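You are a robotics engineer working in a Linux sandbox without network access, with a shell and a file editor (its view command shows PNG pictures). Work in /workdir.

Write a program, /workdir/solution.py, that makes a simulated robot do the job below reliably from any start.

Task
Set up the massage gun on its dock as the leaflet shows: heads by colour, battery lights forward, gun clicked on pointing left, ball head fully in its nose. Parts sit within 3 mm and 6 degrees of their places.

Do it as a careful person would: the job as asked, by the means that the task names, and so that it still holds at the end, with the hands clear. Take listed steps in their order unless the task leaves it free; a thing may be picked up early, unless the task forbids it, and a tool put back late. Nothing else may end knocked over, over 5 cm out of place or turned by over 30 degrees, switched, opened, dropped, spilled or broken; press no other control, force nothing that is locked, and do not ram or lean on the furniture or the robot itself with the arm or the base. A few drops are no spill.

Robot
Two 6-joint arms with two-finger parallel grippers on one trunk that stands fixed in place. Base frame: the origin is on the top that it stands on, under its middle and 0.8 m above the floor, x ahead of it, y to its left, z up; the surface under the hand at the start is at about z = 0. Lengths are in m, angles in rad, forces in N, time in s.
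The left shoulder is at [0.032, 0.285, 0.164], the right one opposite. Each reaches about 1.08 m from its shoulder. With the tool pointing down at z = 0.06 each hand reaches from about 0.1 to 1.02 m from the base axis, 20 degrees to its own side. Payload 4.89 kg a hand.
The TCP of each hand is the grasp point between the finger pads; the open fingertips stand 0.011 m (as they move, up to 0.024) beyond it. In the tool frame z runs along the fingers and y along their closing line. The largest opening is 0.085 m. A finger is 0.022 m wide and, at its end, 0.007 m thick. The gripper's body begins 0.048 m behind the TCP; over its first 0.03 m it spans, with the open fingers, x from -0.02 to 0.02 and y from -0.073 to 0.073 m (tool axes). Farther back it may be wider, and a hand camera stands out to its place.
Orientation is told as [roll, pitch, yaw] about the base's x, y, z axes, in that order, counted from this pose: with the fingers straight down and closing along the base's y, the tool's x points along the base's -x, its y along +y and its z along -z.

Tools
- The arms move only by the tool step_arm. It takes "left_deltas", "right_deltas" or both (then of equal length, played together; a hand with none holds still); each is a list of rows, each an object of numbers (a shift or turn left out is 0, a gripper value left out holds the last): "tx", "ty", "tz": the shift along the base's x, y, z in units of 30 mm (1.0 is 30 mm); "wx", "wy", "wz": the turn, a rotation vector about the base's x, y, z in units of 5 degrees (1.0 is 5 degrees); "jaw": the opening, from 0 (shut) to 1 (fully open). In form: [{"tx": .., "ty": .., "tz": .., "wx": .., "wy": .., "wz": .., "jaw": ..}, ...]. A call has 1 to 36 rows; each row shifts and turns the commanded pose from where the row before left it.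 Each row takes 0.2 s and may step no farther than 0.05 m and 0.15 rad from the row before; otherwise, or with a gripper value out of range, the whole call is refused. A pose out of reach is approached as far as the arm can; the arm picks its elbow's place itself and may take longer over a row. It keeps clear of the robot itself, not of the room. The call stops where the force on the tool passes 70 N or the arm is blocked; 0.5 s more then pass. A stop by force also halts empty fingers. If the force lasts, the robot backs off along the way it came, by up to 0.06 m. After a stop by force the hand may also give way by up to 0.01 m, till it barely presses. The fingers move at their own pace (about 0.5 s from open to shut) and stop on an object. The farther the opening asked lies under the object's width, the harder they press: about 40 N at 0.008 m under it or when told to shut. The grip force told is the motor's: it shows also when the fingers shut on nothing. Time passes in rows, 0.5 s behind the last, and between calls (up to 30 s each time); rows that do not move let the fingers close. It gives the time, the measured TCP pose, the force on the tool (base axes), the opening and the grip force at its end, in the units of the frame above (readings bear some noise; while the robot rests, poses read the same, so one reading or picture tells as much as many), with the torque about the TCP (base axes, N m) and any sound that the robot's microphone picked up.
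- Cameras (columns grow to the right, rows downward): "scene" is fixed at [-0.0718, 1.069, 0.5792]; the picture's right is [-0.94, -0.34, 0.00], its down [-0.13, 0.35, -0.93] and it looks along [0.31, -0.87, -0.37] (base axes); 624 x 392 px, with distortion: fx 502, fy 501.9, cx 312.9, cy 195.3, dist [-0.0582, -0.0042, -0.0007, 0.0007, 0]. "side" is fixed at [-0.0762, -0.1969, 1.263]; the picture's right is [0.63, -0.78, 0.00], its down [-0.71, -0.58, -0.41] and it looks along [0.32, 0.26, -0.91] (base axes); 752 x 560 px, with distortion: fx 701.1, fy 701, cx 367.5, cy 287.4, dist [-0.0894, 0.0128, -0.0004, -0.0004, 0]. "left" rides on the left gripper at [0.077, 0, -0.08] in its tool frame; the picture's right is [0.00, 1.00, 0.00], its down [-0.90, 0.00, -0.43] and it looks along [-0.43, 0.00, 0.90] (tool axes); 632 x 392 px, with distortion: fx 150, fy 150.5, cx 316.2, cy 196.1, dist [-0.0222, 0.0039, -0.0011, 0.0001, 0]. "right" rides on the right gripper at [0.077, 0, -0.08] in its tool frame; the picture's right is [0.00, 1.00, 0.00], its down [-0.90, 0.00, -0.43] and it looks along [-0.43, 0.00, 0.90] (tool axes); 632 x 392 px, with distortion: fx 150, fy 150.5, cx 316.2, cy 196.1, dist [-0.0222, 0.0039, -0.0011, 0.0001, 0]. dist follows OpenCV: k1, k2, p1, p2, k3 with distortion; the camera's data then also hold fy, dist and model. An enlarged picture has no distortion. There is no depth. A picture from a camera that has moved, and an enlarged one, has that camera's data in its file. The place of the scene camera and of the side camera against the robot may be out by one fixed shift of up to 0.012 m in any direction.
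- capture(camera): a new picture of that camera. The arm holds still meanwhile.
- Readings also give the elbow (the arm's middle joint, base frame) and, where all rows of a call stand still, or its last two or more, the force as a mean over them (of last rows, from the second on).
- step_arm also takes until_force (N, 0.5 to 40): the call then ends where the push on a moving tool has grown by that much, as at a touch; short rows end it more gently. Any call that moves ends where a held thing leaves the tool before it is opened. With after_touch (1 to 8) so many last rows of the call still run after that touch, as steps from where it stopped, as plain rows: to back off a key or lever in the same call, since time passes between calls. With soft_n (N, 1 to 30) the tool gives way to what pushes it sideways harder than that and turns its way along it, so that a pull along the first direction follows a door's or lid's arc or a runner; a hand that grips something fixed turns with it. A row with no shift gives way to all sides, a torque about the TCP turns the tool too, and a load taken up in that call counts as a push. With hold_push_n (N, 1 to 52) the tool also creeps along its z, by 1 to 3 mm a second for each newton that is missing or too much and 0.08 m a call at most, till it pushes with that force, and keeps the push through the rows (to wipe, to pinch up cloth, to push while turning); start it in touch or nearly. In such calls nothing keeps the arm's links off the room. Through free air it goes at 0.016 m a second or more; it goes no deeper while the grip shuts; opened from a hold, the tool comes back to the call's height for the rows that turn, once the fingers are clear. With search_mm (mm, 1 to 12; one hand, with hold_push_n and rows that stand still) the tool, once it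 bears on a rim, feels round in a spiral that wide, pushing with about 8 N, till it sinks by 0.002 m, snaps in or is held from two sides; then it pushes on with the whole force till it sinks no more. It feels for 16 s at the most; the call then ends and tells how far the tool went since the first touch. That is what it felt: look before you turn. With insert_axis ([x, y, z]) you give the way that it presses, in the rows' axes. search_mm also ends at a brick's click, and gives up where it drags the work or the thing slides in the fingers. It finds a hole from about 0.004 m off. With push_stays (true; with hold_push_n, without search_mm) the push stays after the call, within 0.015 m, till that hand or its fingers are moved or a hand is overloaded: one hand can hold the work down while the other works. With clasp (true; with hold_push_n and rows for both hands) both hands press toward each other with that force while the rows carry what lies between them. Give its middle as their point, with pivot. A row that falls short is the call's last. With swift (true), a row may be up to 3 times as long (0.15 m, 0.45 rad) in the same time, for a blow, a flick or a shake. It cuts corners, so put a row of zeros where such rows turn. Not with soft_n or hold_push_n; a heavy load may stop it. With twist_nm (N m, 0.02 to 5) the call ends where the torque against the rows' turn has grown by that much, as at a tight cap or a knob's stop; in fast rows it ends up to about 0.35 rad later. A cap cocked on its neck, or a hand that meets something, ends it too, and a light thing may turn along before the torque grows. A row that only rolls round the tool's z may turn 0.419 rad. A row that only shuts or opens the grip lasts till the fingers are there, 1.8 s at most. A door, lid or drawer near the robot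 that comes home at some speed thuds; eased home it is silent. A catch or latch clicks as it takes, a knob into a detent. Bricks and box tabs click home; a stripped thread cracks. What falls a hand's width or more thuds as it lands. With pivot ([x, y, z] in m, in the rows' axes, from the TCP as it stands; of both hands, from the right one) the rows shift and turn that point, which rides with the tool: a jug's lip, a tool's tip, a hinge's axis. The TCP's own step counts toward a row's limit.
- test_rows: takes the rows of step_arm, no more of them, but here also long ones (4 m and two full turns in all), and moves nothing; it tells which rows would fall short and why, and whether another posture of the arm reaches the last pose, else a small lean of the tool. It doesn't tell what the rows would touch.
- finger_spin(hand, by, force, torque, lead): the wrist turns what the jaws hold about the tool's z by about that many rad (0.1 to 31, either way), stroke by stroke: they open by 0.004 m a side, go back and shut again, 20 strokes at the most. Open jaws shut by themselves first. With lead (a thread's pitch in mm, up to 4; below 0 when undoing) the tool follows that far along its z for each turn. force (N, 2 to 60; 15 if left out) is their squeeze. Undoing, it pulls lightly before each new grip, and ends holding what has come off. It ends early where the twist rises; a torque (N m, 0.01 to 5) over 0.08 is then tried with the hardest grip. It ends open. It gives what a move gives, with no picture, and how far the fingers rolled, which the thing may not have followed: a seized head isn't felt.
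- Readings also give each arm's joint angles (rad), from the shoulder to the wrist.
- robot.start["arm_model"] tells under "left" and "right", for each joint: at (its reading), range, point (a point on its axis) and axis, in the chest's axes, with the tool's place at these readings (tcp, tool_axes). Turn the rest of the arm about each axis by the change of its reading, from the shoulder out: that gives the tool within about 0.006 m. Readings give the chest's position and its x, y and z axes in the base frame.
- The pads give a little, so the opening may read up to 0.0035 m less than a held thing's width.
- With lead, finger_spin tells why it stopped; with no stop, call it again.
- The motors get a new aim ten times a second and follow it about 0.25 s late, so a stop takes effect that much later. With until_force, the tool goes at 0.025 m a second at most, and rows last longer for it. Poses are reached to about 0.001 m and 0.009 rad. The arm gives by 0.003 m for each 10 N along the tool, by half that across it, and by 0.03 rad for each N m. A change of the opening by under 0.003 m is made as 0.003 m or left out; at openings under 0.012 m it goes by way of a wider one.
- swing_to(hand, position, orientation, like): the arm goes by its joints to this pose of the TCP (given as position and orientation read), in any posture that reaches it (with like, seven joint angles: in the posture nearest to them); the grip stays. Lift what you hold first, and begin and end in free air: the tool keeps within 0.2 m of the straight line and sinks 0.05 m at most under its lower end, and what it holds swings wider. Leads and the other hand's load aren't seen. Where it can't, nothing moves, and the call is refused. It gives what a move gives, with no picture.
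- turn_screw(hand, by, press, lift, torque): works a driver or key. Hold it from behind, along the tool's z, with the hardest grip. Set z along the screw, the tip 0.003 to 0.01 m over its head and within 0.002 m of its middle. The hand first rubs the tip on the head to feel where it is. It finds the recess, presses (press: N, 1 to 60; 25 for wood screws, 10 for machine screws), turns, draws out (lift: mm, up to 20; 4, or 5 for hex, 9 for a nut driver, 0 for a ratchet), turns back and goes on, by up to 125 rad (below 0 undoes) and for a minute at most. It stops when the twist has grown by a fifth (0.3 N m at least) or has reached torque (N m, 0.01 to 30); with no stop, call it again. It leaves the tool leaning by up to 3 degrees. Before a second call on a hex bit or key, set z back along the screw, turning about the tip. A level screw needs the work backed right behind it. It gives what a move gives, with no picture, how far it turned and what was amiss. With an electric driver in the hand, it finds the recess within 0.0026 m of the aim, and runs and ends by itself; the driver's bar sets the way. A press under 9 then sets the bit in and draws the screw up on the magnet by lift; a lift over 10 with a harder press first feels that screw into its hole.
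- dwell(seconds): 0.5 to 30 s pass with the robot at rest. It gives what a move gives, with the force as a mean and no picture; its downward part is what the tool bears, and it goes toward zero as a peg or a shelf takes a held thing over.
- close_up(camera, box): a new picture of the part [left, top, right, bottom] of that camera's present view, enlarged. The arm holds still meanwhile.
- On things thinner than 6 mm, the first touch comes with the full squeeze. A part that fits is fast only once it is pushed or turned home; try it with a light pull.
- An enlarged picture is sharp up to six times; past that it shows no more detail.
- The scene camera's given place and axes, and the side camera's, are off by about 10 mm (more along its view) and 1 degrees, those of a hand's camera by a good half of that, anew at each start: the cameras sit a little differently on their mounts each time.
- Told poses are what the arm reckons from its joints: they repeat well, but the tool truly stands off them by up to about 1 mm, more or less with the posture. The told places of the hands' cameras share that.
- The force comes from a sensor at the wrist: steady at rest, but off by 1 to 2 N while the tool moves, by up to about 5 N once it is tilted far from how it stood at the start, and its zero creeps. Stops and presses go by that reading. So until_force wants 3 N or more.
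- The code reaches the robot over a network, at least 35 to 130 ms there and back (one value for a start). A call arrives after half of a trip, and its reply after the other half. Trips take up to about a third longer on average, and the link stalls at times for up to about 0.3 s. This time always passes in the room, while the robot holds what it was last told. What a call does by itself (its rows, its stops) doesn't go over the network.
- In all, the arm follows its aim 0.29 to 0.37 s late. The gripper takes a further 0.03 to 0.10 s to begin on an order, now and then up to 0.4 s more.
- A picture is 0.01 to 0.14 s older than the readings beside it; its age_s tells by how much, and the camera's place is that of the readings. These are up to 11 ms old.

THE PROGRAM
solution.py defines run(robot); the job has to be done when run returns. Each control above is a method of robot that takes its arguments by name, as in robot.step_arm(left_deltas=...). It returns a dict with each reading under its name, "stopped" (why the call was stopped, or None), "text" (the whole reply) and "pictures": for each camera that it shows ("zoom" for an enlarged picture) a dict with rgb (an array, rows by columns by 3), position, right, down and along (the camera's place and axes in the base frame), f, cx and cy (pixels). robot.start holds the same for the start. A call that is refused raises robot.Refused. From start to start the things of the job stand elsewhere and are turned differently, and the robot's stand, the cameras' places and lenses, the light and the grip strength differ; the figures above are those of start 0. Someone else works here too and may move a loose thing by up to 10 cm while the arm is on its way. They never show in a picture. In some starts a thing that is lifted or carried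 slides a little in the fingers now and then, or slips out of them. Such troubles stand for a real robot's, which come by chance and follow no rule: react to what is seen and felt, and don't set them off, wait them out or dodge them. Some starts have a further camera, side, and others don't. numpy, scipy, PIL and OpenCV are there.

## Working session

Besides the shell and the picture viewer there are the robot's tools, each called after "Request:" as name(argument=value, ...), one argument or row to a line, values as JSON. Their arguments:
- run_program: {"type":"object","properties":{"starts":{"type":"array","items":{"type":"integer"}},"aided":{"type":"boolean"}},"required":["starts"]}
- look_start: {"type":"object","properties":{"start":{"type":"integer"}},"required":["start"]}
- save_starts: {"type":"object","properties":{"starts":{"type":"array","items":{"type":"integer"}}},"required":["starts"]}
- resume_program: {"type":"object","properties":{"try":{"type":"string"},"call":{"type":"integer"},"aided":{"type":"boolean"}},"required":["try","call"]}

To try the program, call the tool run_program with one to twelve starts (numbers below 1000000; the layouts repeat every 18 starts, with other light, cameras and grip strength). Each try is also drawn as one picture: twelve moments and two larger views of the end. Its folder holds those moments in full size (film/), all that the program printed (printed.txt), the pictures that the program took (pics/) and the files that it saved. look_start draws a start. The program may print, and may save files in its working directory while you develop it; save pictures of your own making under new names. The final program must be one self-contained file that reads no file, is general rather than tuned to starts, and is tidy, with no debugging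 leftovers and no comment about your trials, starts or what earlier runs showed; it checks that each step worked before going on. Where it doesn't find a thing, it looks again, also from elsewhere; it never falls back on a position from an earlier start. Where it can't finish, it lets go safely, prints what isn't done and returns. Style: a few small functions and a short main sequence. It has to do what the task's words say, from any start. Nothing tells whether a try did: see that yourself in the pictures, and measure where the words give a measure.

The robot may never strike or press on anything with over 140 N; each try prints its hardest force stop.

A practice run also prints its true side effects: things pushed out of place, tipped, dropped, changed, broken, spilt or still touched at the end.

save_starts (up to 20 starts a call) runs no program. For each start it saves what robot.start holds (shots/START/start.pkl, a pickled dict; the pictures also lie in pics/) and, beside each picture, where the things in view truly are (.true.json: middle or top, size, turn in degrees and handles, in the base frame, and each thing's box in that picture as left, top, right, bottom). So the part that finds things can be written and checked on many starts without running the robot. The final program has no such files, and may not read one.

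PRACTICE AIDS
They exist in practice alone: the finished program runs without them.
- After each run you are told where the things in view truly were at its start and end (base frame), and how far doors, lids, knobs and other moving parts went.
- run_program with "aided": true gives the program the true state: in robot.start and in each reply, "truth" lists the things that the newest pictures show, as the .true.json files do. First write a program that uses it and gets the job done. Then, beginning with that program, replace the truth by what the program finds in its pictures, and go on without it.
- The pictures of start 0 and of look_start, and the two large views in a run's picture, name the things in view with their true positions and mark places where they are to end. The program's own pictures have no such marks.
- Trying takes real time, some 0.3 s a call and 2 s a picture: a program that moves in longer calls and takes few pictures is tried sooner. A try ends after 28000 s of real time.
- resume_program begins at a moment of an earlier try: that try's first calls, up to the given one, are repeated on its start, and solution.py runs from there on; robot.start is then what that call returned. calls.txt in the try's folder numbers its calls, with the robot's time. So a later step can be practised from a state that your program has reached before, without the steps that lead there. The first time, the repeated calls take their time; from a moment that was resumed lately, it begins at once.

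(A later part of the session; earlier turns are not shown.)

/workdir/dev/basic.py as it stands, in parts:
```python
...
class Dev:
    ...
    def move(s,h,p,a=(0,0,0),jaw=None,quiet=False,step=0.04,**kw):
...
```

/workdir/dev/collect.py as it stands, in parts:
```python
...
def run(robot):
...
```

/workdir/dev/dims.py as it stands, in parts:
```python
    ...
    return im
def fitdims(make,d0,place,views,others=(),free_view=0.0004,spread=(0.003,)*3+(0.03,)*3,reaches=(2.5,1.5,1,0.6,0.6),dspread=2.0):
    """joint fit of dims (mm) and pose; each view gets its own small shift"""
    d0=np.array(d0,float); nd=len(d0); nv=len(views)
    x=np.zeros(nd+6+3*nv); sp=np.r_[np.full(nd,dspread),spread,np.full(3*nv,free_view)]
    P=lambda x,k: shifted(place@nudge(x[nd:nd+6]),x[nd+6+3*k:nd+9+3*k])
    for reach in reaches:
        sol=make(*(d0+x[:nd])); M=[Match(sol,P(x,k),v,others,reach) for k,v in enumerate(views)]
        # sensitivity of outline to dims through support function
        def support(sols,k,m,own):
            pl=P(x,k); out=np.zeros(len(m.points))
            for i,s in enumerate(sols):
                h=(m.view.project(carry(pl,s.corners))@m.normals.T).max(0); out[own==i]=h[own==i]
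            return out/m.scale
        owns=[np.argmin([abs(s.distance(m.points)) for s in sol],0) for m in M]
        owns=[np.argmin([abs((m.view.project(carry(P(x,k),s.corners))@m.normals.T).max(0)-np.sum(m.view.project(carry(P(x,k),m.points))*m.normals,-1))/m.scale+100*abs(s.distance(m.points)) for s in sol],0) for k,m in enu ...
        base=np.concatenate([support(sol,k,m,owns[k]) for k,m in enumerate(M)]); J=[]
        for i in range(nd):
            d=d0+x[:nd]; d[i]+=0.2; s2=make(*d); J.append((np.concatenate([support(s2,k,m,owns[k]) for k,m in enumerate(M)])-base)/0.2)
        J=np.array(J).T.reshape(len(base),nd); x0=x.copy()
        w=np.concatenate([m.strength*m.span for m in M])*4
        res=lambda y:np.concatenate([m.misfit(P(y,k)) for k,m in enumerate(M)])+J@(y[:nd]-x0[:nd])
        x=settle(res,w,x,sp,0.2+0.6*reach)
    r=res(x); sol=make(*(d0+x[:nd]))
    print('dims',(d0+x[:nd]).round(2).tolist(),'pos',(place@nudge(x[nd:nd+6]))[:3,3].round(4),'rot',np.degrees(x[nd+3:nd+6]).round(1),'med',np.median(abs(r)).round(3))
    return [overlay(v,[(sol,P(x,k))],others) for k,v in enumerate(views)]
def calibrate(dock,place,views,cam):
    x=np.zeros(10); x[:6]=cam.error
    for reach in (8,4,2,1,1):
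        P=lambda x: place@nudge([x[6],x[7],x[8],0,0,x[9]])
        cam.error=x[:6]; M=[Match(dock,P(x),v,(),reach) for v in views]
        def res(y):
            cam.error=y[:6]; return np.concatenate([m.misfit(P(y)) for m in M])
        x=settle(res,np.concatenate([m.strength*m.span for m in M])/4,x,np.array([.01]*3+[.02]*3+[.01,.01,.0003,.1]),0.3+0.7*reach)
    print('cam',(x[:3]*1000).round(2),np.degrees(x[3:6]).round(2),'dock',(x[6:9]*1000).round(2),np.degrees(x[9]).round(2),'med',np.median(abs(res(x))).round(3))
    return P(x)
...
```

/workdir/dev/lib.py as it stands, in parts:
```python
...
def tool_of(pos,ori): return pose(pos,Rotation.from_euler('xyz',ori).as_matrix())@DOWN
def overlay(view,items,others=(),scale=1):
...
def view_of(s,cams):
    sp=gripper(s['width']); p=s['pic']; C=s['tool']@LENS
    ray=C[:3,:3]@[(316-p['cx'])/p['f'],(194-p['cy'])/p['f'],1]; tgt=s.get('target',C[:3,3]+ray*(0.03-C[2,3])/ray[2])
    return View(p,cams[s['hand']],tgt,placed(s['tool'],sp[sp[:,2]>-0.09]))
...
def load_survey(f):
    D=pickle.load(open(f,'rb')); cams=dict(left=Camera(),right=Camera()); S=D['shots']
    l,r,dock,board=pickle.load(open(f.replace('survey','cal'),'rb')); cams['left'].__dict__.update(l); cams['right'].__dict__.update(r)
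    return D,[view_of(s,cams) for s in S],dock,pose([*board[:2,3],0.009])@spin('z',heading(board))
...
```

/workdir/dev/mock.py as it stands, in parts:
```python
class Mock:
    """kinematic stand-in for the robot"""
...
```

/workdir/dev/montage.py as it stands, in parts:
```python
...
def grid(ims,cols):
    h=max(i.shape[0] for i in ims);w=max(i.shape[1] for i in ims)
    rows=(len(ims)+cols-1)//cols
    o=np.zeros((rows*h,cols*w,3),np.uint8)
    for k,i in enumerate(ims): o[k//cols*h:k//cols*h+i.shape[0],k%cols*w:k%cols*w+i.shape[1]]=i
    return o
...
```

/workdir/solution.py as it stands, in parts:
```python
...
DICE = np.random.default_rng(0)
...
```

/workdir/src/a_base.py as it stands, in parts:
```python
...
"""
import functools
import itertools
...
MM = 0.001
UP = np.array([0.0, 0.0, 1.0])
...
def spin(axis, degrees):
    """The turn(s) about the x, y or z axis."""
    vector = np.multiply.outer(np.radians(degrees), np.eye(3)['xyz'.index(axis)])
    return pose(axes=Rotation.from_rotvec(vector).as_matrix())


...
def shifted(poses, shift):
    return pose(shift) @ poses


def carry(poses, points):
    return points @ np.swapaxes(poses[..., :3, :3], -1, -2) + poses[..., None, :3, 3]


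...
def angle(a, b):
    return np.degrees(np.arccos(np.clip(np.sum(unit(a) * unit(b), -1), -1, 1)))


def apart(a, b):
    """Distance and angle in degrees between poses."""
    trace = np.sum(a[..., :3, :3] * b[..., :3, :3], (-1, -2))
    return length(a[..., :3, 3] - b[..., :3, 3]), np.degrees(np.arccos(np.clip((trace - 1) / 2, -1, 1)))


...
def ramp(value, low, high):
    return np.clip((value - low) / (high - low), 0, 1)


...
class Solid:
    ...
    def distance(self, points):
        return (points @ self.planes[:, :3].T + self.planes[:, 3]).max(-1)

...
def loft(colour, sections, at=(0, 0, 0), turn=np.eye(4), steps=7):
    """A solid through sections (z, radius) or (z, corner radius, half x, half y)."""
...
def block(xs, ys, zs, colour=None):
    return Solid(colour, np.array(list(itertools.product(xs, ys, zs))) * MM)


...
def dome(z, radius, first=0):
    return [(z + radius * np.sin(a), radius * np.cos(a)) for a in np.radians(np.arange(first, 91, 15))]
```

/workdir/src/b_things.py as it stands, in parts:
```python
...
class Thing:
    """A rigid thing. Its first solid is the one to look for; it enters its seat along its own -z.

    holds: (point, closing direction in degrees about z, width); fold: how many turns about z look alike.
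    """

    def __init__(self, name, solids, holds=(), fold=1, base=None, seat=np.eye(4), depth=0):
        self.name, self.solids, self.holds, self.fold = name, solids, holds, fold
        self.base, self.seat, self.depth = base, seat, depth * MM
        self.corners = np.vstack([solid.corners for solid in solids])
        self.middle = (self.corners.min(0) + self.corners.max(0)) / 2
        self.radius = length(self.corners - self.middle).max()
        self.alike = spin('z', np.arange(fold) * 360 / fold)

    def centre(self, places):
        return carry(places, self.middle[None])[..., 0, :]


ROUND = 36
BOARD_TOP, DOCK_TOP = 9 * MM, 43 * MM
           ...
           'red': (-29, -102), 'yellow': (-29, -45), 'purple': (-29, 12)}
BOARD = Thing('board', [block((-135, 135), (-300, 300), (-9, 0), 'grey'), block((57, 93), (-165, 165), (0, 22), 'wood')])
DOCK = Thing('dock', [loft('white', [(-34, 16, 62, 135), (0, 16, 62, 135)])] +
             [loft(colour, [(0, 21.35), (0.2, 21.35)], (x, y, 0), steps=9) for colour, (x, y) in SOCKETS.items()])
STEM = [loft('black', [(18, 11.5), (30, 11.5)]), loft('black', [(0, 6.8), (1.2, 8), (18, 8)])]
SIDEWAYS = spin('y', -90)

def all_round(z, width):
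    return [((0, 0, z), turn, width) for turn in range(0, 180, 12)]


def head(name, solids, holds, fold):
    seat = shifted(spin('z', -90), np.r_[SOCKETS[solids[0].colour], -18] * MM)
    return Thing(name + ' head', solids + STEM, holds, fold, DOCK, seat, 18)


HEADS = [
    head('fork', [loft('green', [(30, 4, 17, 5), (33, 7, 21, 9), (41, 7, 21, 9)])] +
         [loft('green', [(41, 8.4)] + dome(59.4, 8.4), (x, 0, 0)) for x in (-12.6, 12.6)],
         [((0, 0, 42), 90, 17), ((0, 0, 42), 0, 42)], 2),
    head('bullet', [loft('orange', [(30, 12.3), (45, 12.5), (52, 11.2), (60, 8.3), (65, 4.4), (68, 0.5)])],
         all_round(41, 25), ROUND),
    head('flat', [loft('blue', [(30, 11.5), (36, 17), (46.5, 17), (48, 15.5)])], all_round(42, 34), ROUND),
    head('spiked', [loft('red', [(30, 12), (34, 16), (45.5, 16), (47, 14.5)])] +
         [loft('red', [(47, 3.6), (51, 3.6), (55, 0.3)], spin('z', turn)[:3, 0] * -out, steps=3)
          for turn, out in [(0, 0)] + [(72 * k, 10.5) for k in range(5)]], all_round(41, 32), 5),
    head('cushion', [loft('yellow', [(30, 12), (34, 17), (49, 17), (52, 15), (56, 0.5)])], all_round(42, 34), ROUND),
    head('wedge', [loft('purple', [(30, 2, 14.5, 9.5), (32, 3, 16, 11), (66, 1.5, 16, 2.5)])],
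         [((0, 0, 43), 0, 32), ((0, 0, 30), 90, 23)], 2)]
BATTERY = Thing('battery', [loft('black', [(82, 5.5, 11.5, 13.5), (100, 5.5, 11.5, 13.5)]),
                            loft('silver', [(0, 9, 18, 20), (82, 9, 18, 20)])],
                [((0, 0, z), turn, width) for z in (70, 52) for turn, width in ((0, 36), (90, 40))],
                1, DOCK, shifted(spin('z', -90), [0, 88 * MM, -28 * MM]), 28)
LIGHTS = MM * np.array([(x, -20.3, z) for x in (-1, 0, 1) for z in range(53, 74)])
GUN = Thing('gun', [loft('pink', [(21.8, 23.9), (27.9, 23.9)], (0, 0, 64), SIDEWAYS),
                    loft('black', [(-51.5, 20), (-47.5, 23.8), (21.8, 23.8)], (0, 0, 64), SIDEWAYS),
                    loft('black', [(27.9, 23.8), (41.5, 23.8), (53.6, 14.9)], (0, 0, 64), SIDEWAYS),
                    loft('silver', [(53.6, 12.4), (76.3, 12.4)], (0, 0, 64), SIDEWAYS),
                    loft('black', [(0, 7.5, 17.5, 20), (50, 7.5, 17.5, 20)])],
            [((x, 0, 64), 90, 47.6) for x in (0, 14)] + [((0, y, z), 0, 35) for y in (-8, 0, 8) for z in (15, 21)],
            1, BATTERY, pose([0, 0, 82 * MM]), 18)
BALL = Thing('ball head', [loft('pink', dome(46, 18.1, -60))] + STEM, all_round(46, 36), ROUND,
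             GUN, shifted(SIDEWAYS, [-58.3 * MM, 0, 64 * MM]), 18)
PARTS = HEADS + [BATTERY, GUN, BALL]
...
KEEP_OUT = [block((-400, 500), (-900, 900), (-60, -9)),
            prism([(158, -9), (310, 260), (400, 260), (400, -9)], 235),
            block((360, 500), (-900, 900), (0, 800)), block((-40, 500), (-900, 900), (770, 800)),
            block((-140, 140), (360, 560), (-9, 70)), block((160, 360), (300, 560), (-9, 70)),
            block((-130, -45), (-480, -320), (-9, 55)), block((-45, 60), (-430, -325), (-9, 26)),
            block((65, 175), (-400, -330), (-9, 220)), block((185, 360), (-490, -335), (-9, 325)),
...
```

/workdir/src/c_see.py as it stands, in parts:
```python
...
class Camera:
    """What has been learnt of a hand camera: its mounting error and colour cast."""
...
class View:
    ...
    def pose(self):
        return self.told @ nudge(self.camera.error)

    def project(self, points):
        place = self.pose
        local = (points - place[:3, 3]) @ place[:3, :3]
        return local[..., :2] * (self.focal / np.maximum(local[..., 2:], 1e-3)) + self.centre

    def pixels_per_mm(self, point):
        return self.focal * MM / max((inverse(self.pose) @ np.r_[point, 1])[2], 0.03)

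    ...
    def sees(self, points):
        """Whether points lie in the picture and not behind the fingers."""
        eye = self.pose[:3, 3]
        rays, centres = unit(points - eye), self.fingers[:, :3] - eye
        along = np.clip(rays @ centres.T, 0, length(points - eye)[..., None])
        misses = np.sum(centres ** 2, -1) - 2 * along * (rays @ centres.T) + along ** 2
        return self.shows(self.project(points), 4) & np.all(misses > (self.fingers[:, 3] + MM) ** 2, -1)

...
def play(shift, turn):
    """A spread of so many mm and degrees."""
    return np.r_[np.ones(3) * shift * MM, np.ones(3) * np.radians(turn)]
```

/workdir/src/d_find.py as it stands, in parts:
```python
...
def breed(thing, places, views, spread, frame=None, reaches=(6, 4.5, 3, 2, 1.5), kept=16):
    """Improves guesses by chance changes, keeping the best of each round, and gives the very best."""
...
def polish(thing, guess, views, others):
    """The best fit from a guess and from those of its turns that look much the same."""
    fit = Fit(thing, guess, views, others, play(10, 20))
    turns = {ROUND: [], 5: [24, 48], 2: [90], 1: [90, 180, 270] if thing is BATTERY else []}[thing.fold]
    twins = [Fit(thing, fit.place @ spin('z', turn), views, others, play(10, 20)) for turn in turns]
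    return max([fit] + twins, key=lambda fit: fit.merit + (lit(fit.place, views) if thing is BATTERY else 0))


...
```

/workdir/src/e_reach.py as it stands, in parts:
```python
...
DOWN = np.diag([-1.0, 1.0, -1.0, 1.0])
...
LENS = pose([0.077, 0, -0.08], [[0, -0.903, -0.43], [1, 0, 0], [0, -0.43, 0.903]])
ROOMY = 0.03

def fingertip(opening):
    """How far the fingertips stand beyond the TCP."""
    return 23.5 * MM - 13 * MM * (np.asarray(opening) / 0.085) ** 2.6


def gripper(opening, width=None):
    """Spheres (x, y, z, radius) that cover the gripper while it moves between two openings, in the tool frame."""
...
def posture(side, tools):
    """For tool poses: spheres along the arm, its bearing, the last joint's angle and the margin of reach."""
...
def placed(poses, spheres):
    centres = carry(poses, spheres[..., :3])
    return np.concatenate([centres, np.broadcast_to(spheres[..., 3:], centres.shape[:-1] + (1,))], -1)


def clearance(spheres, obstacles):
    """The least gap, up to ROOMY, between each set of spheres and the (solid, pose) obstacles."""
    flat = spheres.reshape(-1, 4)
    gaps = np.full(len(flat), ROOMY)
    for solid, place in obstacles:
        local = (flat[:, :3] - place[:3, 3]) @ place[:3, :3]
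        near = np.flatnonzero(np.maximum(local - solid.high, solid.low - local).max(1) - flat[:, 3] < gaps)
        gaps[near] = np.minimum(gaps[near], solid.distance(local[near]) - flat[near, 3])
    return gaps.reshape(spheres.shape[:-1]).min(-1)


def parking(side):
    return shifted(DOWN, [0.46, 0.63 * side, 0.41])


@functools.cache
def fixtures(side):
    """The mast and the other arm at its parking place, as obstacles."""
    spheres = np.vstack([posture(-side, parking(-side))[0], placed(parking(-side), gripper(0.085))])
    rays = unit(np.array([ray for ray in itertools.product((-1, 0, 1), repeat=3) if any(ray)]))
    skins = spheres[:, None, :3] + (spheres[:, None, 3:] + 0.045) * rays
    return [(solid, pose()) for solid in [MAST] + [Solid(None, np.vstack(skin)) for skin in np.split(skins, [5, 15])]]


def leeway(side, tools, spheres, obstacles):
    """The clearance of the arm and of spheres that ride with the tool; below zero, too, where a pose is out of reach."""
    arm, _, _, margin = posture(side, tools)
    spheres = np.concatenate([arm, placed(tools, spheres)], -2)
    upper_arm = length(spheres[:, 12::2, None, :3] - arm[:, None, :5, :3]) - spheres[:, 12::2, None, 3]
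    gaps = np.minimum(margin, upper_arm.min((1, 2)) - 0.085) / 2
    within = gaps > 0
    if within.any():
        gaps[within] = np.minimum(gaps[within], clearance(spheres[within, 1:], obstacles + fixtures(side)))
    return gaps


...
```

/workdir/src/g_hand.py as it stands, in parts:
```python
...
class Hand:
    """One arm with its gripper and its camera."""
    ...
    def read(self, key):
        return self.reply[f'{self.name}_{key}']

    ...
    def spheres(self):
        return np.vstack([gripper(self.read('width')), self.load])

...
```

```bash
cd /workdir && cat > dev/dims2.py <<'E'
exec(open('/workdir/dev/lib.py').read())
src=open('/workdir/dev/dims.py').read(); exec(src[src.index('def fitdims'):src.index('def calibrate')])
S=pickle.load(open(glob.glob('/workdir/runs/008*/shots.pkl')[0],'rb'))
cams=dict(left=Camera(),right=Camera())
for s in S: s['tool']=tool_of(s['pos'],s['ori'])
V=[view_of(s,cams) for s in S]
for h in cams:
    vs=[v for v,s in zip(V,S) if s['tag']=='dock' and s['hand']==h]
    if vs: print(h,len(vs),calibrate(cams[h],vs*2,pose([.265,0,.043]),[]) is not None,cams[h].error)
def held(name):
    th=[t for t in HEADS if t.name.startswith(name)][0]
    own=[s for s in S if s['tag']==name+'_own'][0]; T=own['tool']; sp=gripper(own['width']); 
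    vs=[v for v,s in zip(V,S) if s['tag']==name]
    for v in vs: v.target=T[:3,3]; v.fingers=placed(T,sp[(sp[:,2]>-0.03)]*[1,1,1,0.8])
    g=pose(T[:3,3]-[0,0,0.05])@spin('z',np.arange(0,360,10))
    g=np.concatenate([shifted(g,[0,0,d]) for d in (-.01,0,.01)])
    f=polish(th,breed(th,g,vs,play(3,3)),vs,[]); print(name,f.share)
    return th,f.place,vs
E
cat > /tmp/v.py <<'E'
exec(open('/workdir/dev/dims2.py').read())
ims=[]
for n in ('fork','wedge','bullet','spiked','flat','cushion'):
    th,p,vs=held(n)
    for v in vs:
        im=overlay(v,[(th.solids,p)]); c=v.project(th.centre(p)[None])[0].astype(int); x=int(np.clip(c[0]-150,0,332)); ims.append(im[:,x:x+300])
cv2.imwrite('/workdir/view/a.png',grid(ims,6))
E
python3 /tmp/v.py
```

```text
right 6 True [ 0.0027 -0.0031  0.015   0.0025 -0.0193  0.002 ]
fork 0.7095160998567599
wedge 0.6515944280487314
bullet 0.6079958213239308
spiked 0.5446004001785504
flat 0.6436147839154299
cushion 0.6186452962941712
```

View /workdir/view/a.png

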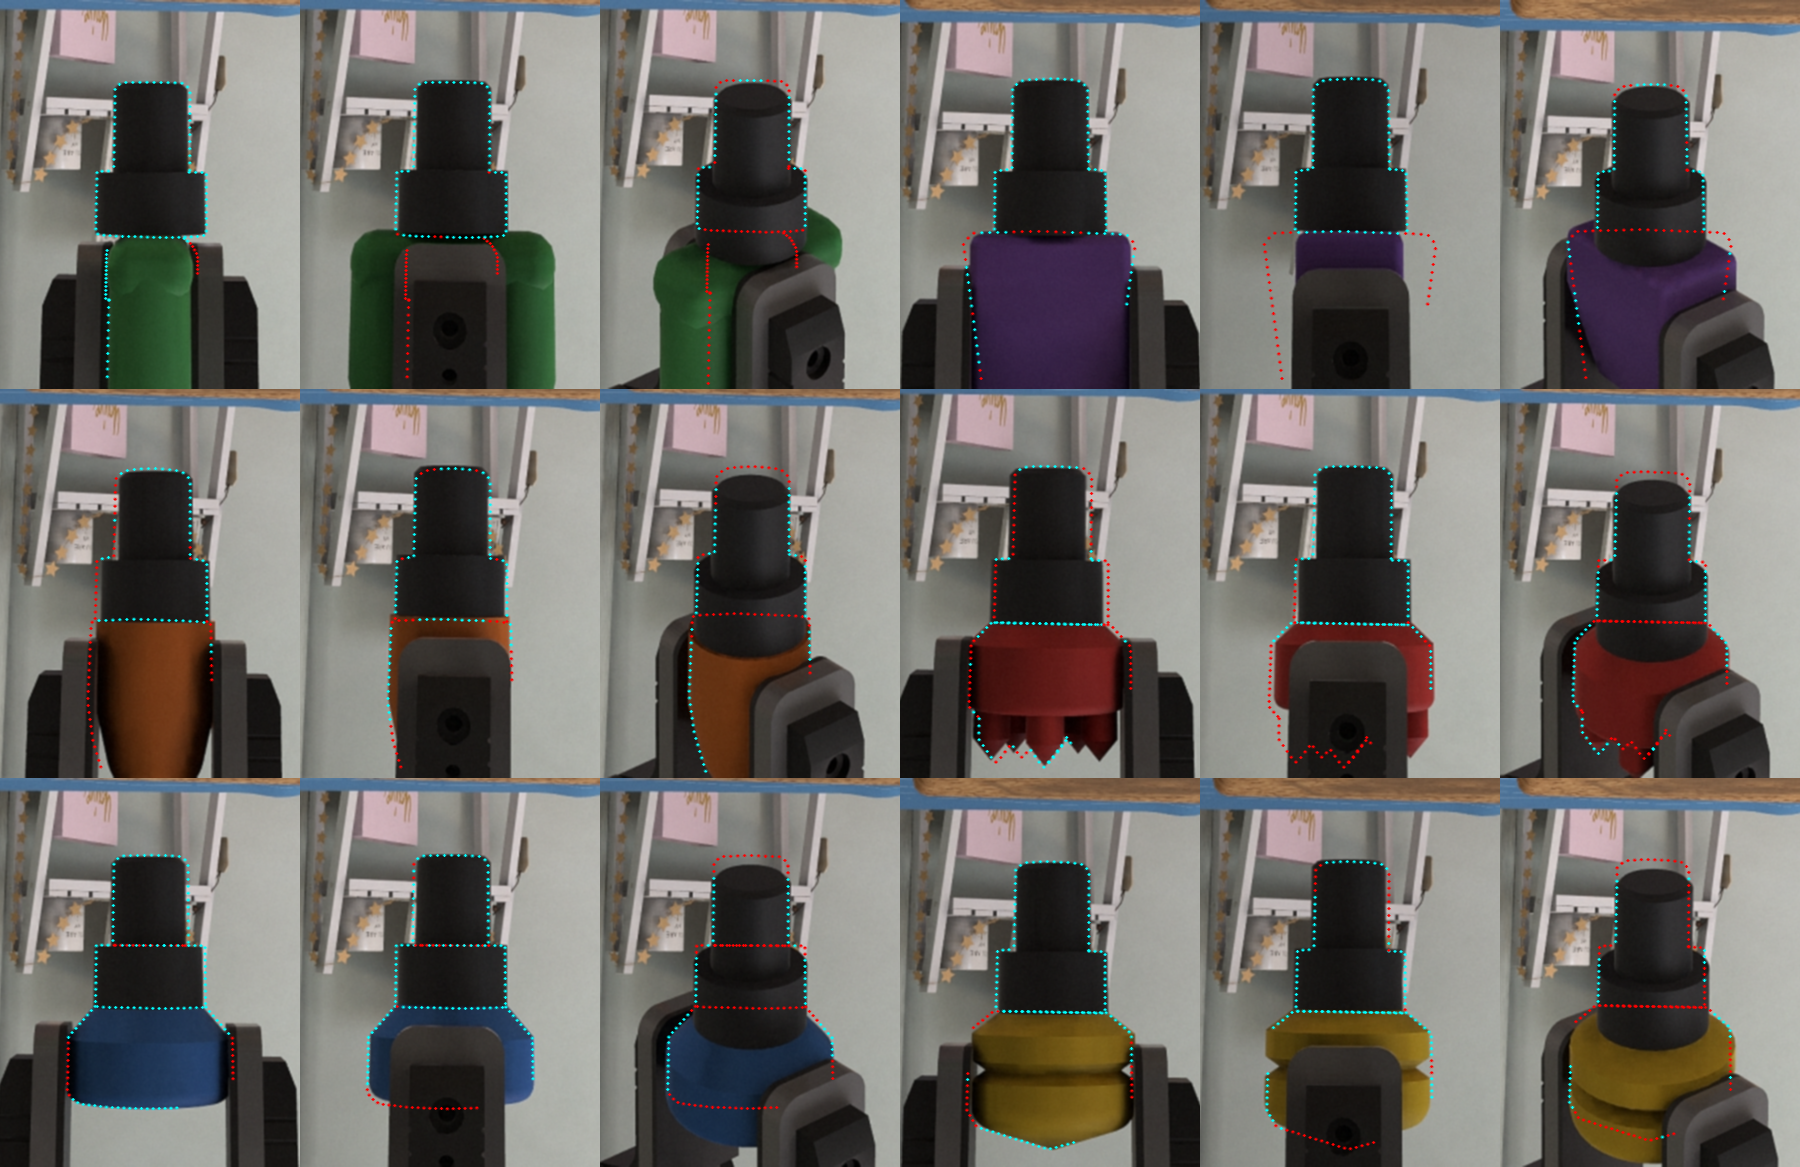

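```bash
cd /workdir && cat > /tmp/v.py <<'E'
exec(open('/workdir/dev/lib.py').read())
f='/workdir/runs/016_start189/survey.pkl'
D,V,dock,board=load_survey(f); F=pickle.load(open(f.replace('survey','found'),'rb'))
ims=[]
for th,R in ((HEADS[0],50),(HEADS[5],50),(GUN,90)):
    p=F[th.name]; c=th.centre(p)
    vs=sorted([v for v in V[1:] if v.sees(carry(p,th.corners)).mean()>0.95],key=lambda v:-v.pixels_per_mm(c))[:6]
    for v in vs:
        k=150/(R*v.pixels_per_mm(c)); im=overlay(v,[(th.solids,p)],scale=k); im=cv2.copyMakeBorder(im,150,150,150,150,0); x,y=(v.project(c[None])[0]*k).astype(int); ims.append(im[y:y+300,x:x+300])
cv2.imwrite('/workdir/view/a.png',grid(ims,6))
E
python3 /tmp/v.py
```

```text
(no output)
```

View /workdir/view/a.png

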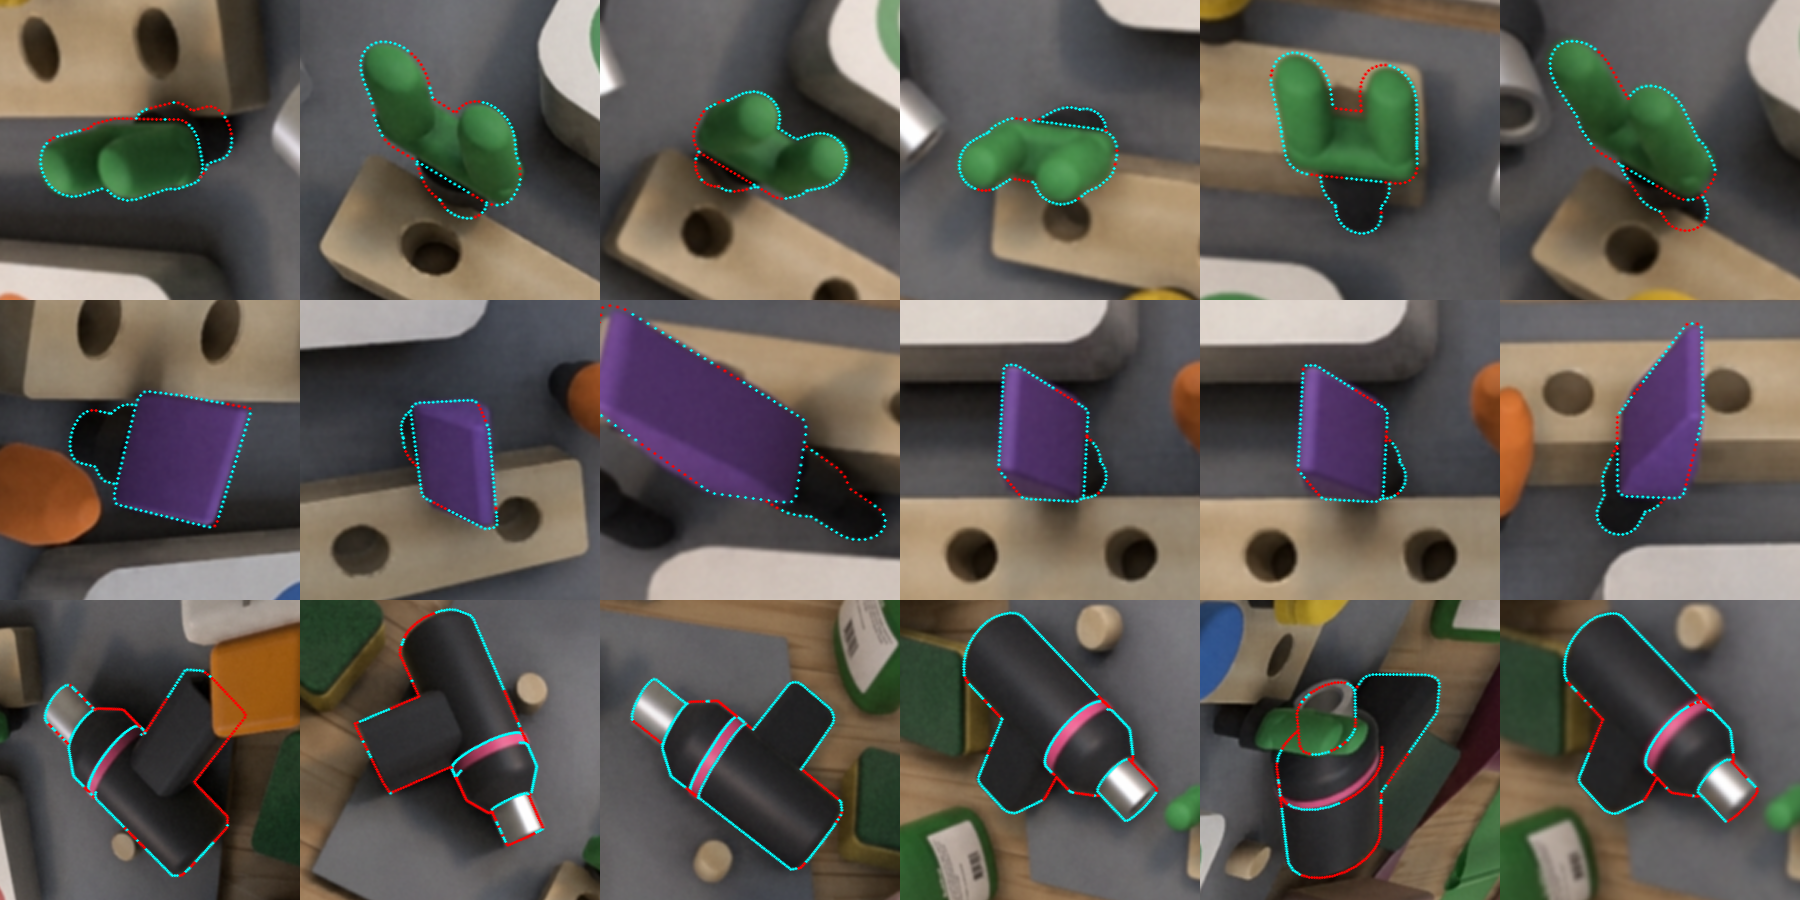

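```bash
cd /workdir && cat > /tmp/v.py <<'E'
exec(open('/workdir/dev/lib.py').read())
src=open('/workdir/dev/dims.py').read(); exec(src[src.index('def fitdims'):src.index('def calibrate')])
def fork(hx,hy,zt,r,px,top): return [loft('green',[(30.5,3,hx-3,hy-3),(33.5,6,hx,hy),(zt-3,6,hx,hy),(zt,3,hx-3,hy-3)])]+[loft('green',[(37,r)]+dome(top-r,r),(x,0,0)) for x in(-px,px)]+STEM
def wedge(hx,hy,ty,top,z0): return [loft('purple',[(z0,1.5,hx-1.5,hy-1.5),(z0+2,3,hx,hy),(top-2,2.4,hx,ty),(top,0.8,hx-1.5,ty-1.5)])]+STEM
for n in (189,191,196):
    f=f'/workdir/runs/016_start{n}/survey.pkl'
    D,V,dock,board=load_survey(f); F=pickle.load(open(f.replace('survey','found'),'rb'))
    oth=lambda th:[(s,F[t.name]) for t in PARTS if t is not th for s in t.solids]+[(BOARD.solids[1],board),(DOCK.solids[0],dock)]
    for th,mk,d0 in ((HEADS[0],fork,(21,8.5,41,8.4,12.6,67.5)),(HEADS[5],wedge,(16,11,2.6,66,30))):
        p=F[th.name]; vs=[v for v in V[1:] if v.sees(carry(p,th.corners)).mean()>0.95 and v.pixels_per_mm(p[:3,3])>1]
        fitdims(mk,d0,p,vs,oth(th),free_view=0.001,reaches=(1.5,1,0.6,0.6))
    peg=lambda r,h,c:[loft('wood',[(0,r),(h-c,r),(h,r-c)])]
    p=board@pose([-.03,-.232,0]); vs=[v for v in V[1:] if v.sees(p[None,:3,3])[0]]
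    fitdims(peg,(8.5,14,1.5),p,vs,oth(None),spread=(.005,.005,.0001,.001,.001,.001),reaches=(4,2,1,1)); print('   board',board[:3,3])
    rest=lambda hx,hy,h:[block((-hx,hx),(-hy,hy),(0,h),'wood')]
    p=board@pose([-.075,.205,0]); vs=[v for v in V[1:] if v.sees(p[None,:3,3])[0]]
    fitdims(rest,(12,4,10),p,vs,oth(None),spread=(.005,.005,.0001,.001,.001,.001),reaches=(4,2,1,1),dspread=4)
E
python3 /tmp/v.py
```

```text
dims [20.97, 8.51, 41.52, 7.89, 13.08, 66.97] pos [ 0.3679 -0.1904  0.0115] rot [-0.2  0.4  0.5] med 0.177
dims [16.24, 11.13, 3.1, 65.64, 30.24] pos [0.3628 0.0654 0.0081] rot [-0.2 -0.  -0.9] med 0.251
dims [10.38, 15.25, 1.56] pos [ 0.2906 -0.282   0.0089] rot [-0. -0.  0.] med 0.17
   board [ 0.321  -0.0499  0.009 ]
dims [11.46, 2.91, 10.59] pos [0.2507 0.1555 0.009 ] rot [-0. -0.  0.] med 0.311
dims [20.97, 8.44, 40.96, 7.82, 13.11, 66.99] pos [ 0.3953 -0.188   0.0115] rot [ 0.6 -0.1  0.6] med 0.157
dims [16.12, 10.81, 3.79, 70.28, 34.93] pos [0.3965 0.0328 0.0073] rot [ 1.5  0.3 -0.8] med 0.276
dims [10.74, 14.62, 2.09] pos [ 0.2902 -0.2823  0.009 ] rot [-0.  0. -0.] med 0.165
   board [ 0.3203 -0.0508  0.009 ]
dims [11.18, 2.7, 11.43] pos [0.2507 0.155  0.009 ] rot [-0.  0.  0.] med 0.257
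dims [20.93, 8.51, 40.79, 7.88, 13.12, 67.03] pos [ 0.3958 -0.1386  0.0113] rot [-1.1  0.  -0.1] med 0.166
dims [16.23, 11.0, 3.75, 64.99, 30.27] pos [0.4398 0.0541 0.0083] rot [-0.7 -0.  -0.5] med 0.293
dims [10.38, 15.65, 1.96] pos [ 0.2911 -0.2335  0.0089] rot [-0. -0. -0.] med 0.156
   board [0.3204 0.0003 0.009 ]
dims [11.38, 2.88, 10.16] pos [0.2502 0.2041 0.0089] rot [-0. -0.  0.] med 0.414
```

```bash
cd /workdir && python3 - <<'E'
s=open('src/b_things.py').read()
i=s.index('BOARD = Thing'); j=s.index('DOCK = Thing')
s=s[:i]+'''BOARD = Thing('board', [block((-135, 135), (-300, 300), (-9, 0), 'grey'), block((57, 93), (-165, 165), (0, 22), 'wood'),
                        loft('wood', [(0, 10.5), (15, 10.5)], (-30, -232, 0)), block((-81, -59), (202, 208), (0, 10), 'wood')])
'''+s[j:]
i=s.index('def all_round'); j=s.index('def head(')
s=s[:i]+s[j:]
i=s.index('HEADS = ['); j=s.index('LIGHTS =')
s=s[:i]+'''HEADS = [
    head('fork', [loft('green', [(30.5, 3, 18, 5.5), (33.5, 6, 21, 8.5), (38, 6, 21, 8.5), (41, 3, 18, 5.5)])] +
         [loft('green', [(37, 7.9)] + dome(59.1, 7.9), (x, 0, 0)) for x in (-13.1, 13.1)], [(0, 40, 90, 17), (0, 40, 0, 42)], 2),
    head('bullet', [loft('orange', [(30, 12.3), (45, 12.5), (52, 11.2), (60, 8.3), (65, 4.4), (68, 0.5)])],
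         [(0, 38, 0, 25)], ROUND),
    head('flat', [loft('blue', [(30, 11.5), (36, 17), (46.5, 17), (48, 15.5)])], [(0, 40, 0, 34)], ROUND),
    head('spiked', [loft('red', [(30, 12), (34, 16), (45.5, 16), (47, 14.5)])] +
         [loft('red', [(47, 3.6), (51, 3.6), (55, 0.3)], spin('z', turn)[:3, 0] * -out, steps=3)
          for turn, out in [(0, 0)] + [(72 * k, 10.5) for k in range(5)]], [(0, 39, turn, 32) for turn in (0, 12, 24)], 5),
    head('cushion', [loft('yellow', [(30, 12), (34, 17), (49, 17), (52, 15), (56, 0.5)])], [(0, 41, 0, 34)], ROUND),
    head('wedge', [loft('purple', [(30, 1.5, 14.5, 9.5), (32, 3, 16, 11), (64, 2.4, 16, 3.2), (66, 0.8, 14.5, 1.7)])],
         [(0, 41, 0, 32), (0, 30, 90, 23)], 2)]
BATTERY = Thing('battery', [loft('black', [(82, 5.5, 11.5, 13.5), (100, 5.5, 11.5, 13.5)]),
                            loft('silver', [(0, 9, 18, 20), (82, 9, 18, 20)])],
                [(0, z, turn, width) for z in (68, 52) for turn, width in ((0, 36), (90, 40))],
                1, DOCK, shifted(spin('z', -90), [0, 88 * MM, -28 * MM]), 28)
'''+s[j:]
s=s.replace("[((x, 0, 64), 90, 47.6) for x in (0, 14)] + [((0, y, z), 0, 35) for y in (-8, 0, 8) for z in (15, 21)]","[(0, 64, 90, 47.6)] + [(y, z, 0, 35) for y in (-8, 0, 8) for z in (15, 21)]")
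s=s.replace("all_round(46, 36)","[(0, 46, 0, 36)]")
s=s.replace("holds: (point, closing direction in degrees about z, width)","holds: (y, z, closing direction in degrees about z, width)")
s=s.replace("MAST = ","UNSEEN = block((-200, 200), (-400, 400), (0, 105))\nMAST = ")
open('src/b_things.py','w').write(s)
E
cat > src/f_plan.py <<'E'

# ---------------------------------------------------------------- planning

GAP = 4 * MM
BACK = pose([0, 0, -0.06])
Move = collections.namedtuple('Move', 'cost hand start grasp width goal')


@functools.cache
def grips(thing):
    """The tool poses, in a thing's frame, in which the fingers can take it; their widths and their costs."""
    rows, own = [], [(solid, pose()) for solid in thing.solids]
    pitch, flip, depth = np.array(list(itertools.product(range(0, 360, 15), (0, 180), (3, 8, 14, 20)))).T
    for y, z, turn, width in thing.holds:
        tools = pose([0, y * MM, z * MM]) @ spin('z', turn - 90) @ spin('y', pitch) @ DOWN @ spin('z', flip)
        tools = tools @ pose(np.outer(depth * MM - fingertip(width * MM), UP))
        free = clearance(placed(tools, gripper(width * MM)), own) > -MM
        for back in (0, 0.015, 0.03):
            free &= clearance(placed(tools @ pose(-back * UP), gripper(width * MM + 2 * GAP)), own) > 3 * MM
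        costs = abs(depth - 12) / 4 + tools[:, 2, 0] + (width != thing.holds[0][3])
        rows.append((tools[free], np.full(free.sum(), width * MM), costs[free]))
    return [np.concatenate(column) for column in zip(*rows)]


@functools.cache
def bulk(thing):
    """Spheres that fill a thing."""
    axes = [np.arange(-thing.radius, thing.radius, thing.radius / 6) + middle for middle in thing.middle]
    points = np.array(list(itertools.product(*axes)))
    depths = -np.min([solid.distance(points) for solid in thing.solids], 0)
    corners = np.vstack([solid.rough[::2] for solid in thing.solids])
    return np.vstack([np.c_[points, depths][depths > 2 * MM], np.insert(corners, 3, 0, 1)])


def effort(hand, tools, widths, obstacles, wanted=True):
    """How awkward it is to take or leave something at each tool pose; infinite where it can't be done."""
    leans = angle(tools[..., :3, 2], -UP)
    gaps = np.where(wanted & (leans < 64), ROOMY, 0.0)
    for width, way in itertools.product(np.unique(widths), (tools, tools @ pose(-0.025 * UP), tools @ BACK, shifted(tools, 0.03 * UP))):
        left = (gaps > MM) & (widths == width)
        gaps[left] = np.minimum(gaps[left], leeway(hand.side, way[left], gripper(width + 2 * GAP, width), obstacles))
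    rolls = posture(hand.side, tools)[2]
    return np.where(gaps > MM, leans / 15 + 7 * ramp(gaps, 0.012, 0) ** 2 + 0.2 * abs(rolls), np.inf)


def rests(bench, thing):
    """Poses in which a thing can be left on a free part of the board, the roomiest first."""
    lying = [SIDEWAYS @ spin('z', side - turn) for turn in {hold[2] for hold in thing.holds} - {90} for side in (90, -90)]
    turns = np.concatenate(spin('z', np.arange(0, 360, 30))[:, None] @ (lying + [pose()] * (thing is BATTERY)))
    turns = shifted(turns, np.c_[-thing.centre(turns)[:, :2], -carry(turns, thing.corners)[..., 2].min(1)])
    spots = MM * np.array([(x, y, 0) for x in (-80, -30, 20, 70) for y in (-240, -205, 205, 240)])
    places = bench.places[BOARD] @ np.concatenate(pose(spots)[:, None] @ turns)
    standing = [item for item in bench.obstacles(thing) if item[0] not in (BOARD.solids[0], KEEP_OUT[0])]
    gaps = clearance(placed(places, bulk(thing)), standing)
    order = np.argsort(-gaps + 0.01 * DICE.random(len(gaps)))
    return places[order][gaps[order] > 0.01]


def transfers(bench, thing, starts, goals):
    """For each goal, the least awkward move to it from one of the starts."""
    (grasps, widths, costs), obstacles, moves = grips(thing), bench.obstacles(thing), []
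    for hand in bench.hands:
        picks = effort(hand, starts[:, None] @ grasps, widths, obstacles) + costs + (hand is not bench.hand)
        totals = picks.min(0) + effort(hand, goals[:, None] @ grasps, widths, obstacles, np.isfinite(picks.min(0)))
        moves.append([Move(total[grip], hand, starts[picks[:, grip].argmin()], grasps[grip], widths[grip], goal)
                      for goal, total, grip in zip(goals, totals, totals.argmin(1))])
    return [cheapest(pair) for pair in zip(*moves)]


def cheapest(moves):
    return min(moves, key=lambda move: move.cost, default=Move(np.inf, *[None] * 5))


def plan(bench, thing):
    """The next move of a part: into its seat, or to a rest from where that goes much more easily."""
    starts, seats = bench.places[thing] @ thing.alike, bench.seat(thing) @ thing.alike
    best, places = cheapest(transfers(bench, thing, starts, seats)), rests(bench, thing)
    for first in range(0, len(places), 60):
        if best.cost < 20 + first / 10:
            break
        there, on = (transfers(bench, thing, ends, places[first:first + 60]) for ends in (starts, seats))
        best = cheapest([best] + [a._replace(cost=a.cost + b.cost) for a, b in zip(there, on)])
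    return best

E
sed -i 's/^import functools/import collections\nimport functools/' src/a_base.py
cat > src/h_job.py <<'E'
# ---------------------------------------------------------------- keeping track

class Bench:
    """The two hands, and where the things were last seen."""

    def __init__(self, robot):
        self.hands = [Hand(robot, 'left'), Hand(robot, 'right')]
        self.hand, self.places, self.seated = self.hands[0], {}, set()

    def solids(self, *without):
        return [(solid, place) for thing, place in self.places.items() if thing not in without for solid in thing.solids]

    def obstacles(self, *without):
        return self.solids(*without) + [(solid, self.places[BOARD]) for solid in KEEP_OUT]

    def seat(self, part):
        return self.places[part.base] @ part.seat
E
cat > /tmp/p.py <<'E'
exec(open('/workdir/dev/lib.py').read()); exec(open('/workdir/dev/mock.py').read())
for th in PARTS: t=time.time(); print(th.name,len(grips(th)[0]),len(bulk(th)),round(time.time()-t,1),end='; ')
print()
for f in sorted(glob.glob('/workdir/runs/%s*/found.pkl'%sys.argv[1])):
    D,V,dock,board=load_survey(f.replace('found','survey')); F=pickle.load(open(f,'rb')); print(f[14:26])
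    b=Bench(Mock(0)); b.places={BOARD:board,DOCK:dock,**{t:F[t.name] for t in PARTS}}
    for th in PARTS:
        for k in range(3):
            t=time.time(); m=plan(b,th)
            if m.hand is None: print('  ',th.name,'NO PLAN'); break
            A,B=m.start@m.grasp,m.goal@m.grasp; seat=apart(m.goal,b.seat(th))[0]<1e-6
            g=[leeway(m.hand.side,T[None],gripper(m.width+2*GAP,m.width),b.obstacles(th))[0]*1000 for T in(A,B)]
            print('  %-13s %-5s cost %.1f w %.0f lean %.0f/%.0f gap %.1f/%.1f'%(th.name,m.hand.name,m.cost,m.width*1000,angle(A[:3,2],-UP),angle(B[:3,2],-UP),*g),'tip',(carry(m.grasp,fingertip(m.width)*UP[None])[0]*1000).round().astype(int),'cam',B[:3,0].round(1),'' if seat else 'REST %s'%th.centre(m.goal).round(2),'%.1fs'%(time.time()-t))
            b.places[th]=m.goal; b.hand=m.hand
            if seat: break
        b.places[th]=b.seat(th)
E
export OMP_NUM_THREADS=1; python3 /tmp/p.py 016_start18
```

```text
fork head 202 145 0.1; bullet head 192 120 0.0; flat head 192 163 0.0; spiked head 576 230 0.1; cushion head 192 201 0.0; wedge head 384 133 0.0; battery 604 139 0.0; gun 814 184 0.1; ball head 192 199 0.0; 
016_start188
  fork head     left  cost 2.5 w 17 lean 1/0 gap 18.0/18.6 tip [ 0  0 37] cam [-0.  1. -0.]  0.3s
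  bullet head   left  cost 1.8 w 25 lean 0/0 gap 8.0/11.6 tip [ 0  0 30] cam [-0.6  0.8 -0. ]  6.1s
  flat head     left  cost 1.1 w 34 lean 0/0 gap 13.8/13.6 tip [ 0  0 32] cam [-0.6  0.8 -0. ]  7.0s
  spiked head   left  cost 1.1 w 32 lean 1/0 gap 12.6/12.6 tip [ 0  0 31] cam [-0.7  0.7 -0. ]  2.6s
  cushion head  left  cost 1.1 w 34 lean 2/0 gap 14.7/13.4 tip [ 0  0 33] cam [-0.5  0.9 -0. ]  7.2s
  wedge head    left  cost 3.5 w 32 lean 1/0 gap 14.7/5.4 tip [ 0  0 33] cam [-1. -0.  0.]  0.7s
  battery       left  cost 1.1 w 36 lean 0/0 gap 30.0/25.8 tip [ 0  0 54] cam [ 1.  0. -0.]  0.8s
  gun           right cost 11.3 w 35 lean 25/60 gap 6.9/9.8 tip [ 0  5 19] cam [ 0.5  0.  -0.9]  0.3s
  ball head     left  cost 3.6 w 36 lean 1/0 gap 11.1/16.5 tip [ 0 -8 46] cam [-0.  1. -0.]  1.3s
016_start189
  fork head     left  cost 2.5 w 42 lean 2/0 gap 11.3/13.6 tip [ 0  0 32] cam [-1. -0. -0.]  0.6s
  bullet head   left  cost 1.1 w 25 lean 1/0 gap 14.8/11.6 tip [ 0  0 30] cam [-0.6  0.8 -0. ]  6.4s
  flat head     left  cost 1.0 w 34 lean 0/0 gap 11.6/13.6 tip [ 0  0 32] cam [-0.6  0.8 -0. ]  6.8s
  spiked head   left  cost 1.2 w 32 lean 2/0 gap 11.7/12.6 tip [ 0  0 31] cam [-0.7  0.7 -0. ]  2.9s
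  cushion head  left  cost 1.2 w 34 lean 3/0 gap 13.4/13.4 tip [ 0  0 33] cam [-0.5  0.9 -0. ]  7.3s
  wedge head    left  cost 5.6 w 32 lean 1/0 gap 5.4/5.4 tip [ 0  0 33] cam [-1. -0. -0.]  0.7s
  battery       left  cost 4.5 w 40 lean 8/30 gap 10.5/23.6 tip [-7  0 56] cam [ 0.  -0.9 -0.5]  0.6s
  gun           left  cost 15.8 w 35 lean 9/15 gap 6.3/16.2 tip [ 0 -6 17] cam [ 0.5  0.8 -0.3] REST [0.34 0.19 0.03] 2.4s
  gun           left  cost 9.1 w 35 lean 30/60 gap 20.7/8.7 tip [ 0  1 17] cam [ 0.5  0.  -0.9]  0.5s
  ball head     left  cost 2.8 w 36 lean 3/0 gap 10.1/16.5 tip [ 0 -8 46] cam [-0.  1. -0.]  1.3s
```

```bash
cd /workdir && python3 - <<'E'
s=open('src/e_reach.py').read()
i=s.index('def clearance('); j=s.index('def parking(')
s=s[:i]+'''def clearance(spheres, obstacles):
    """The least gap, up to ROOMY, between each set of spheres and the (solid, pose) obstacles."""
    gaps = np.full(spheres.shape[:-2], ROOMY)
    lows, highs = (spheres[..., :3] - spheres[..., 3:]).min(-2), (spheres[..., :3] + spheres[..., 3:]).max(-2)
    for solid, place in obstacles:
        corners = carry(place, solid.corners)
        near = np.maximum(lows - corners.max(0), corners.min(0) - highs).max(-1) < gaps
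        local, radii = (spheres[near][..., :3] - place[:3, 3]) @ place[:3, :3], spheres[near][..., 3]
        each = np.maximum(local - solid.high, solid.low - local).max(-1) - radii
        close = each < gaps[near][:, None]
        each[close] = solid.distance(local[close]) - radii[close]
        gaps[near] = np.minimum(gaps[near], each.min(-1))
    return gaps


'''+s[j:]
s=s.replace('''    if within.any():
        gaps[within] = np.minimum(gaps[within], clearance(spheres[within, 1:], obstacles + fixtures(side)))
''','''    for group in np.split(spheres[within], [1, 10, 25], 1)[1:]:
        gaps[within] = np.minimum(gaps[within], clearance(group, obstacles + fixtures(side)))
''')
s=s.replace("ROOMY = 0.03","ROOMY = 0.025")
open('src/e_reach.py','w').write(s)
s=open('src/b_things.py').read()
s=s.replace("ROUND = 36","ROUND = 24")
open('src/b_things.py','w').write(s)
E
cat > /tmp/pp.py <<'E'
exec(open('/workdir/dev/lib.py').read()); exec(open('/workdir/dev/mock.py').read())
f='/workdir/runs/016_start188/found.pkl'
D,V,dock,board=load_survey(f.replace('found','survey')); F=pickle.load(open(f,'rb'))
b=Bench(Mock(0)); b.places={BOARD:board,DOCK:dock,**{t:F[t.name] for t in PARTS}}
import cProfile,pstats
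cProfile.run('plan(b,HEADS[2])','/tmp/prof'); pstats.Stats('/tmp/prof').sort_stats('tottime').print_stats(6)
E
python3 /tmp/pp.py | tail -14 | cut -c1-150
```

```text
         104323 function calls in 1.079 seconds

   Ordered by: internal time
   List reduced from 157 to 6 due to restriction <6>

   ncalls  tottime  percall  cumtime  percall filename:lineno(function)
    17734    0.542    0.000    0.542    0.000 {method 'reduce' of 'numpy.ufunc' objects}
       53    0.329    0.006    0.889    0.017 <string>:583(clearance)
       16    0.040    0.002    1.000    0.063 <string>:611(leeway)
     2900    0.039    0.000    0.064    0.000 <string>:99(distance)
     2922    0.025    0.000    0.028    0.000 <string>:51(carry)
       22    0.018    0.001    0.052    0.002 <string>:554(posture)
```

```bash
cd /workdir && grep -n -i -B1 -A1 "snap\|heard" runs/0*/printed.txt | cut -c1-220 | head -20; ls runs; sed -n 1,80p dev/exp_head.py | cut -c1-200 | grep -n -i "def \|hold_push" ; grep -l hold_push dev/*.py runs/*/* 2>/dev/null | head
```

```text
runs/010_start4/printed.txt-17-  c [0.2665, 0.0883, 0.1694] [0.002, 0.005, -1.569] F [-1.55, -0.64, 27.84] M [-0.17, 0.2, 0.02] w 0.0476 None {} []
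runs/010_start4/printed.txt:18:  c [0.2663, 0.0886, 0.1685] [0.0, 0.005, -1.569] F [-2.99, -1.63, 32.15] M [-0.11, 0.16, -0.01] w 0.0476 None {'heard': 'snap'} ['heard: snap']
runs/010_start4/printed.txt-19-  c [0.2663, 0.0889, 0.1684] [0.001, 0.007, -1.569] F [-3.0, -2.12, 35.03] M [-0.12, 0.2, -0.01] w 0.0476 None {} []
002_start4
003_start15
005_start4
006_start4
007_start4
008_start4
009_start4
010_start4
011_start4
012_start4
013_start108
013_start114
014_start4
015_start110
015_start113
015_start114
015_start117
015_start119
015_start123
016_start188
016_start189
016_start191
016_start192
016_start193
016_start196
016_start197
1:def run(robot):
4:    def go(h,p,a=(0,0,0),**k):
8:    def rep(tag,h):
10:    def truth(h,c,*keys):
13:    def creep(h,vec,n,fmax=50):
```

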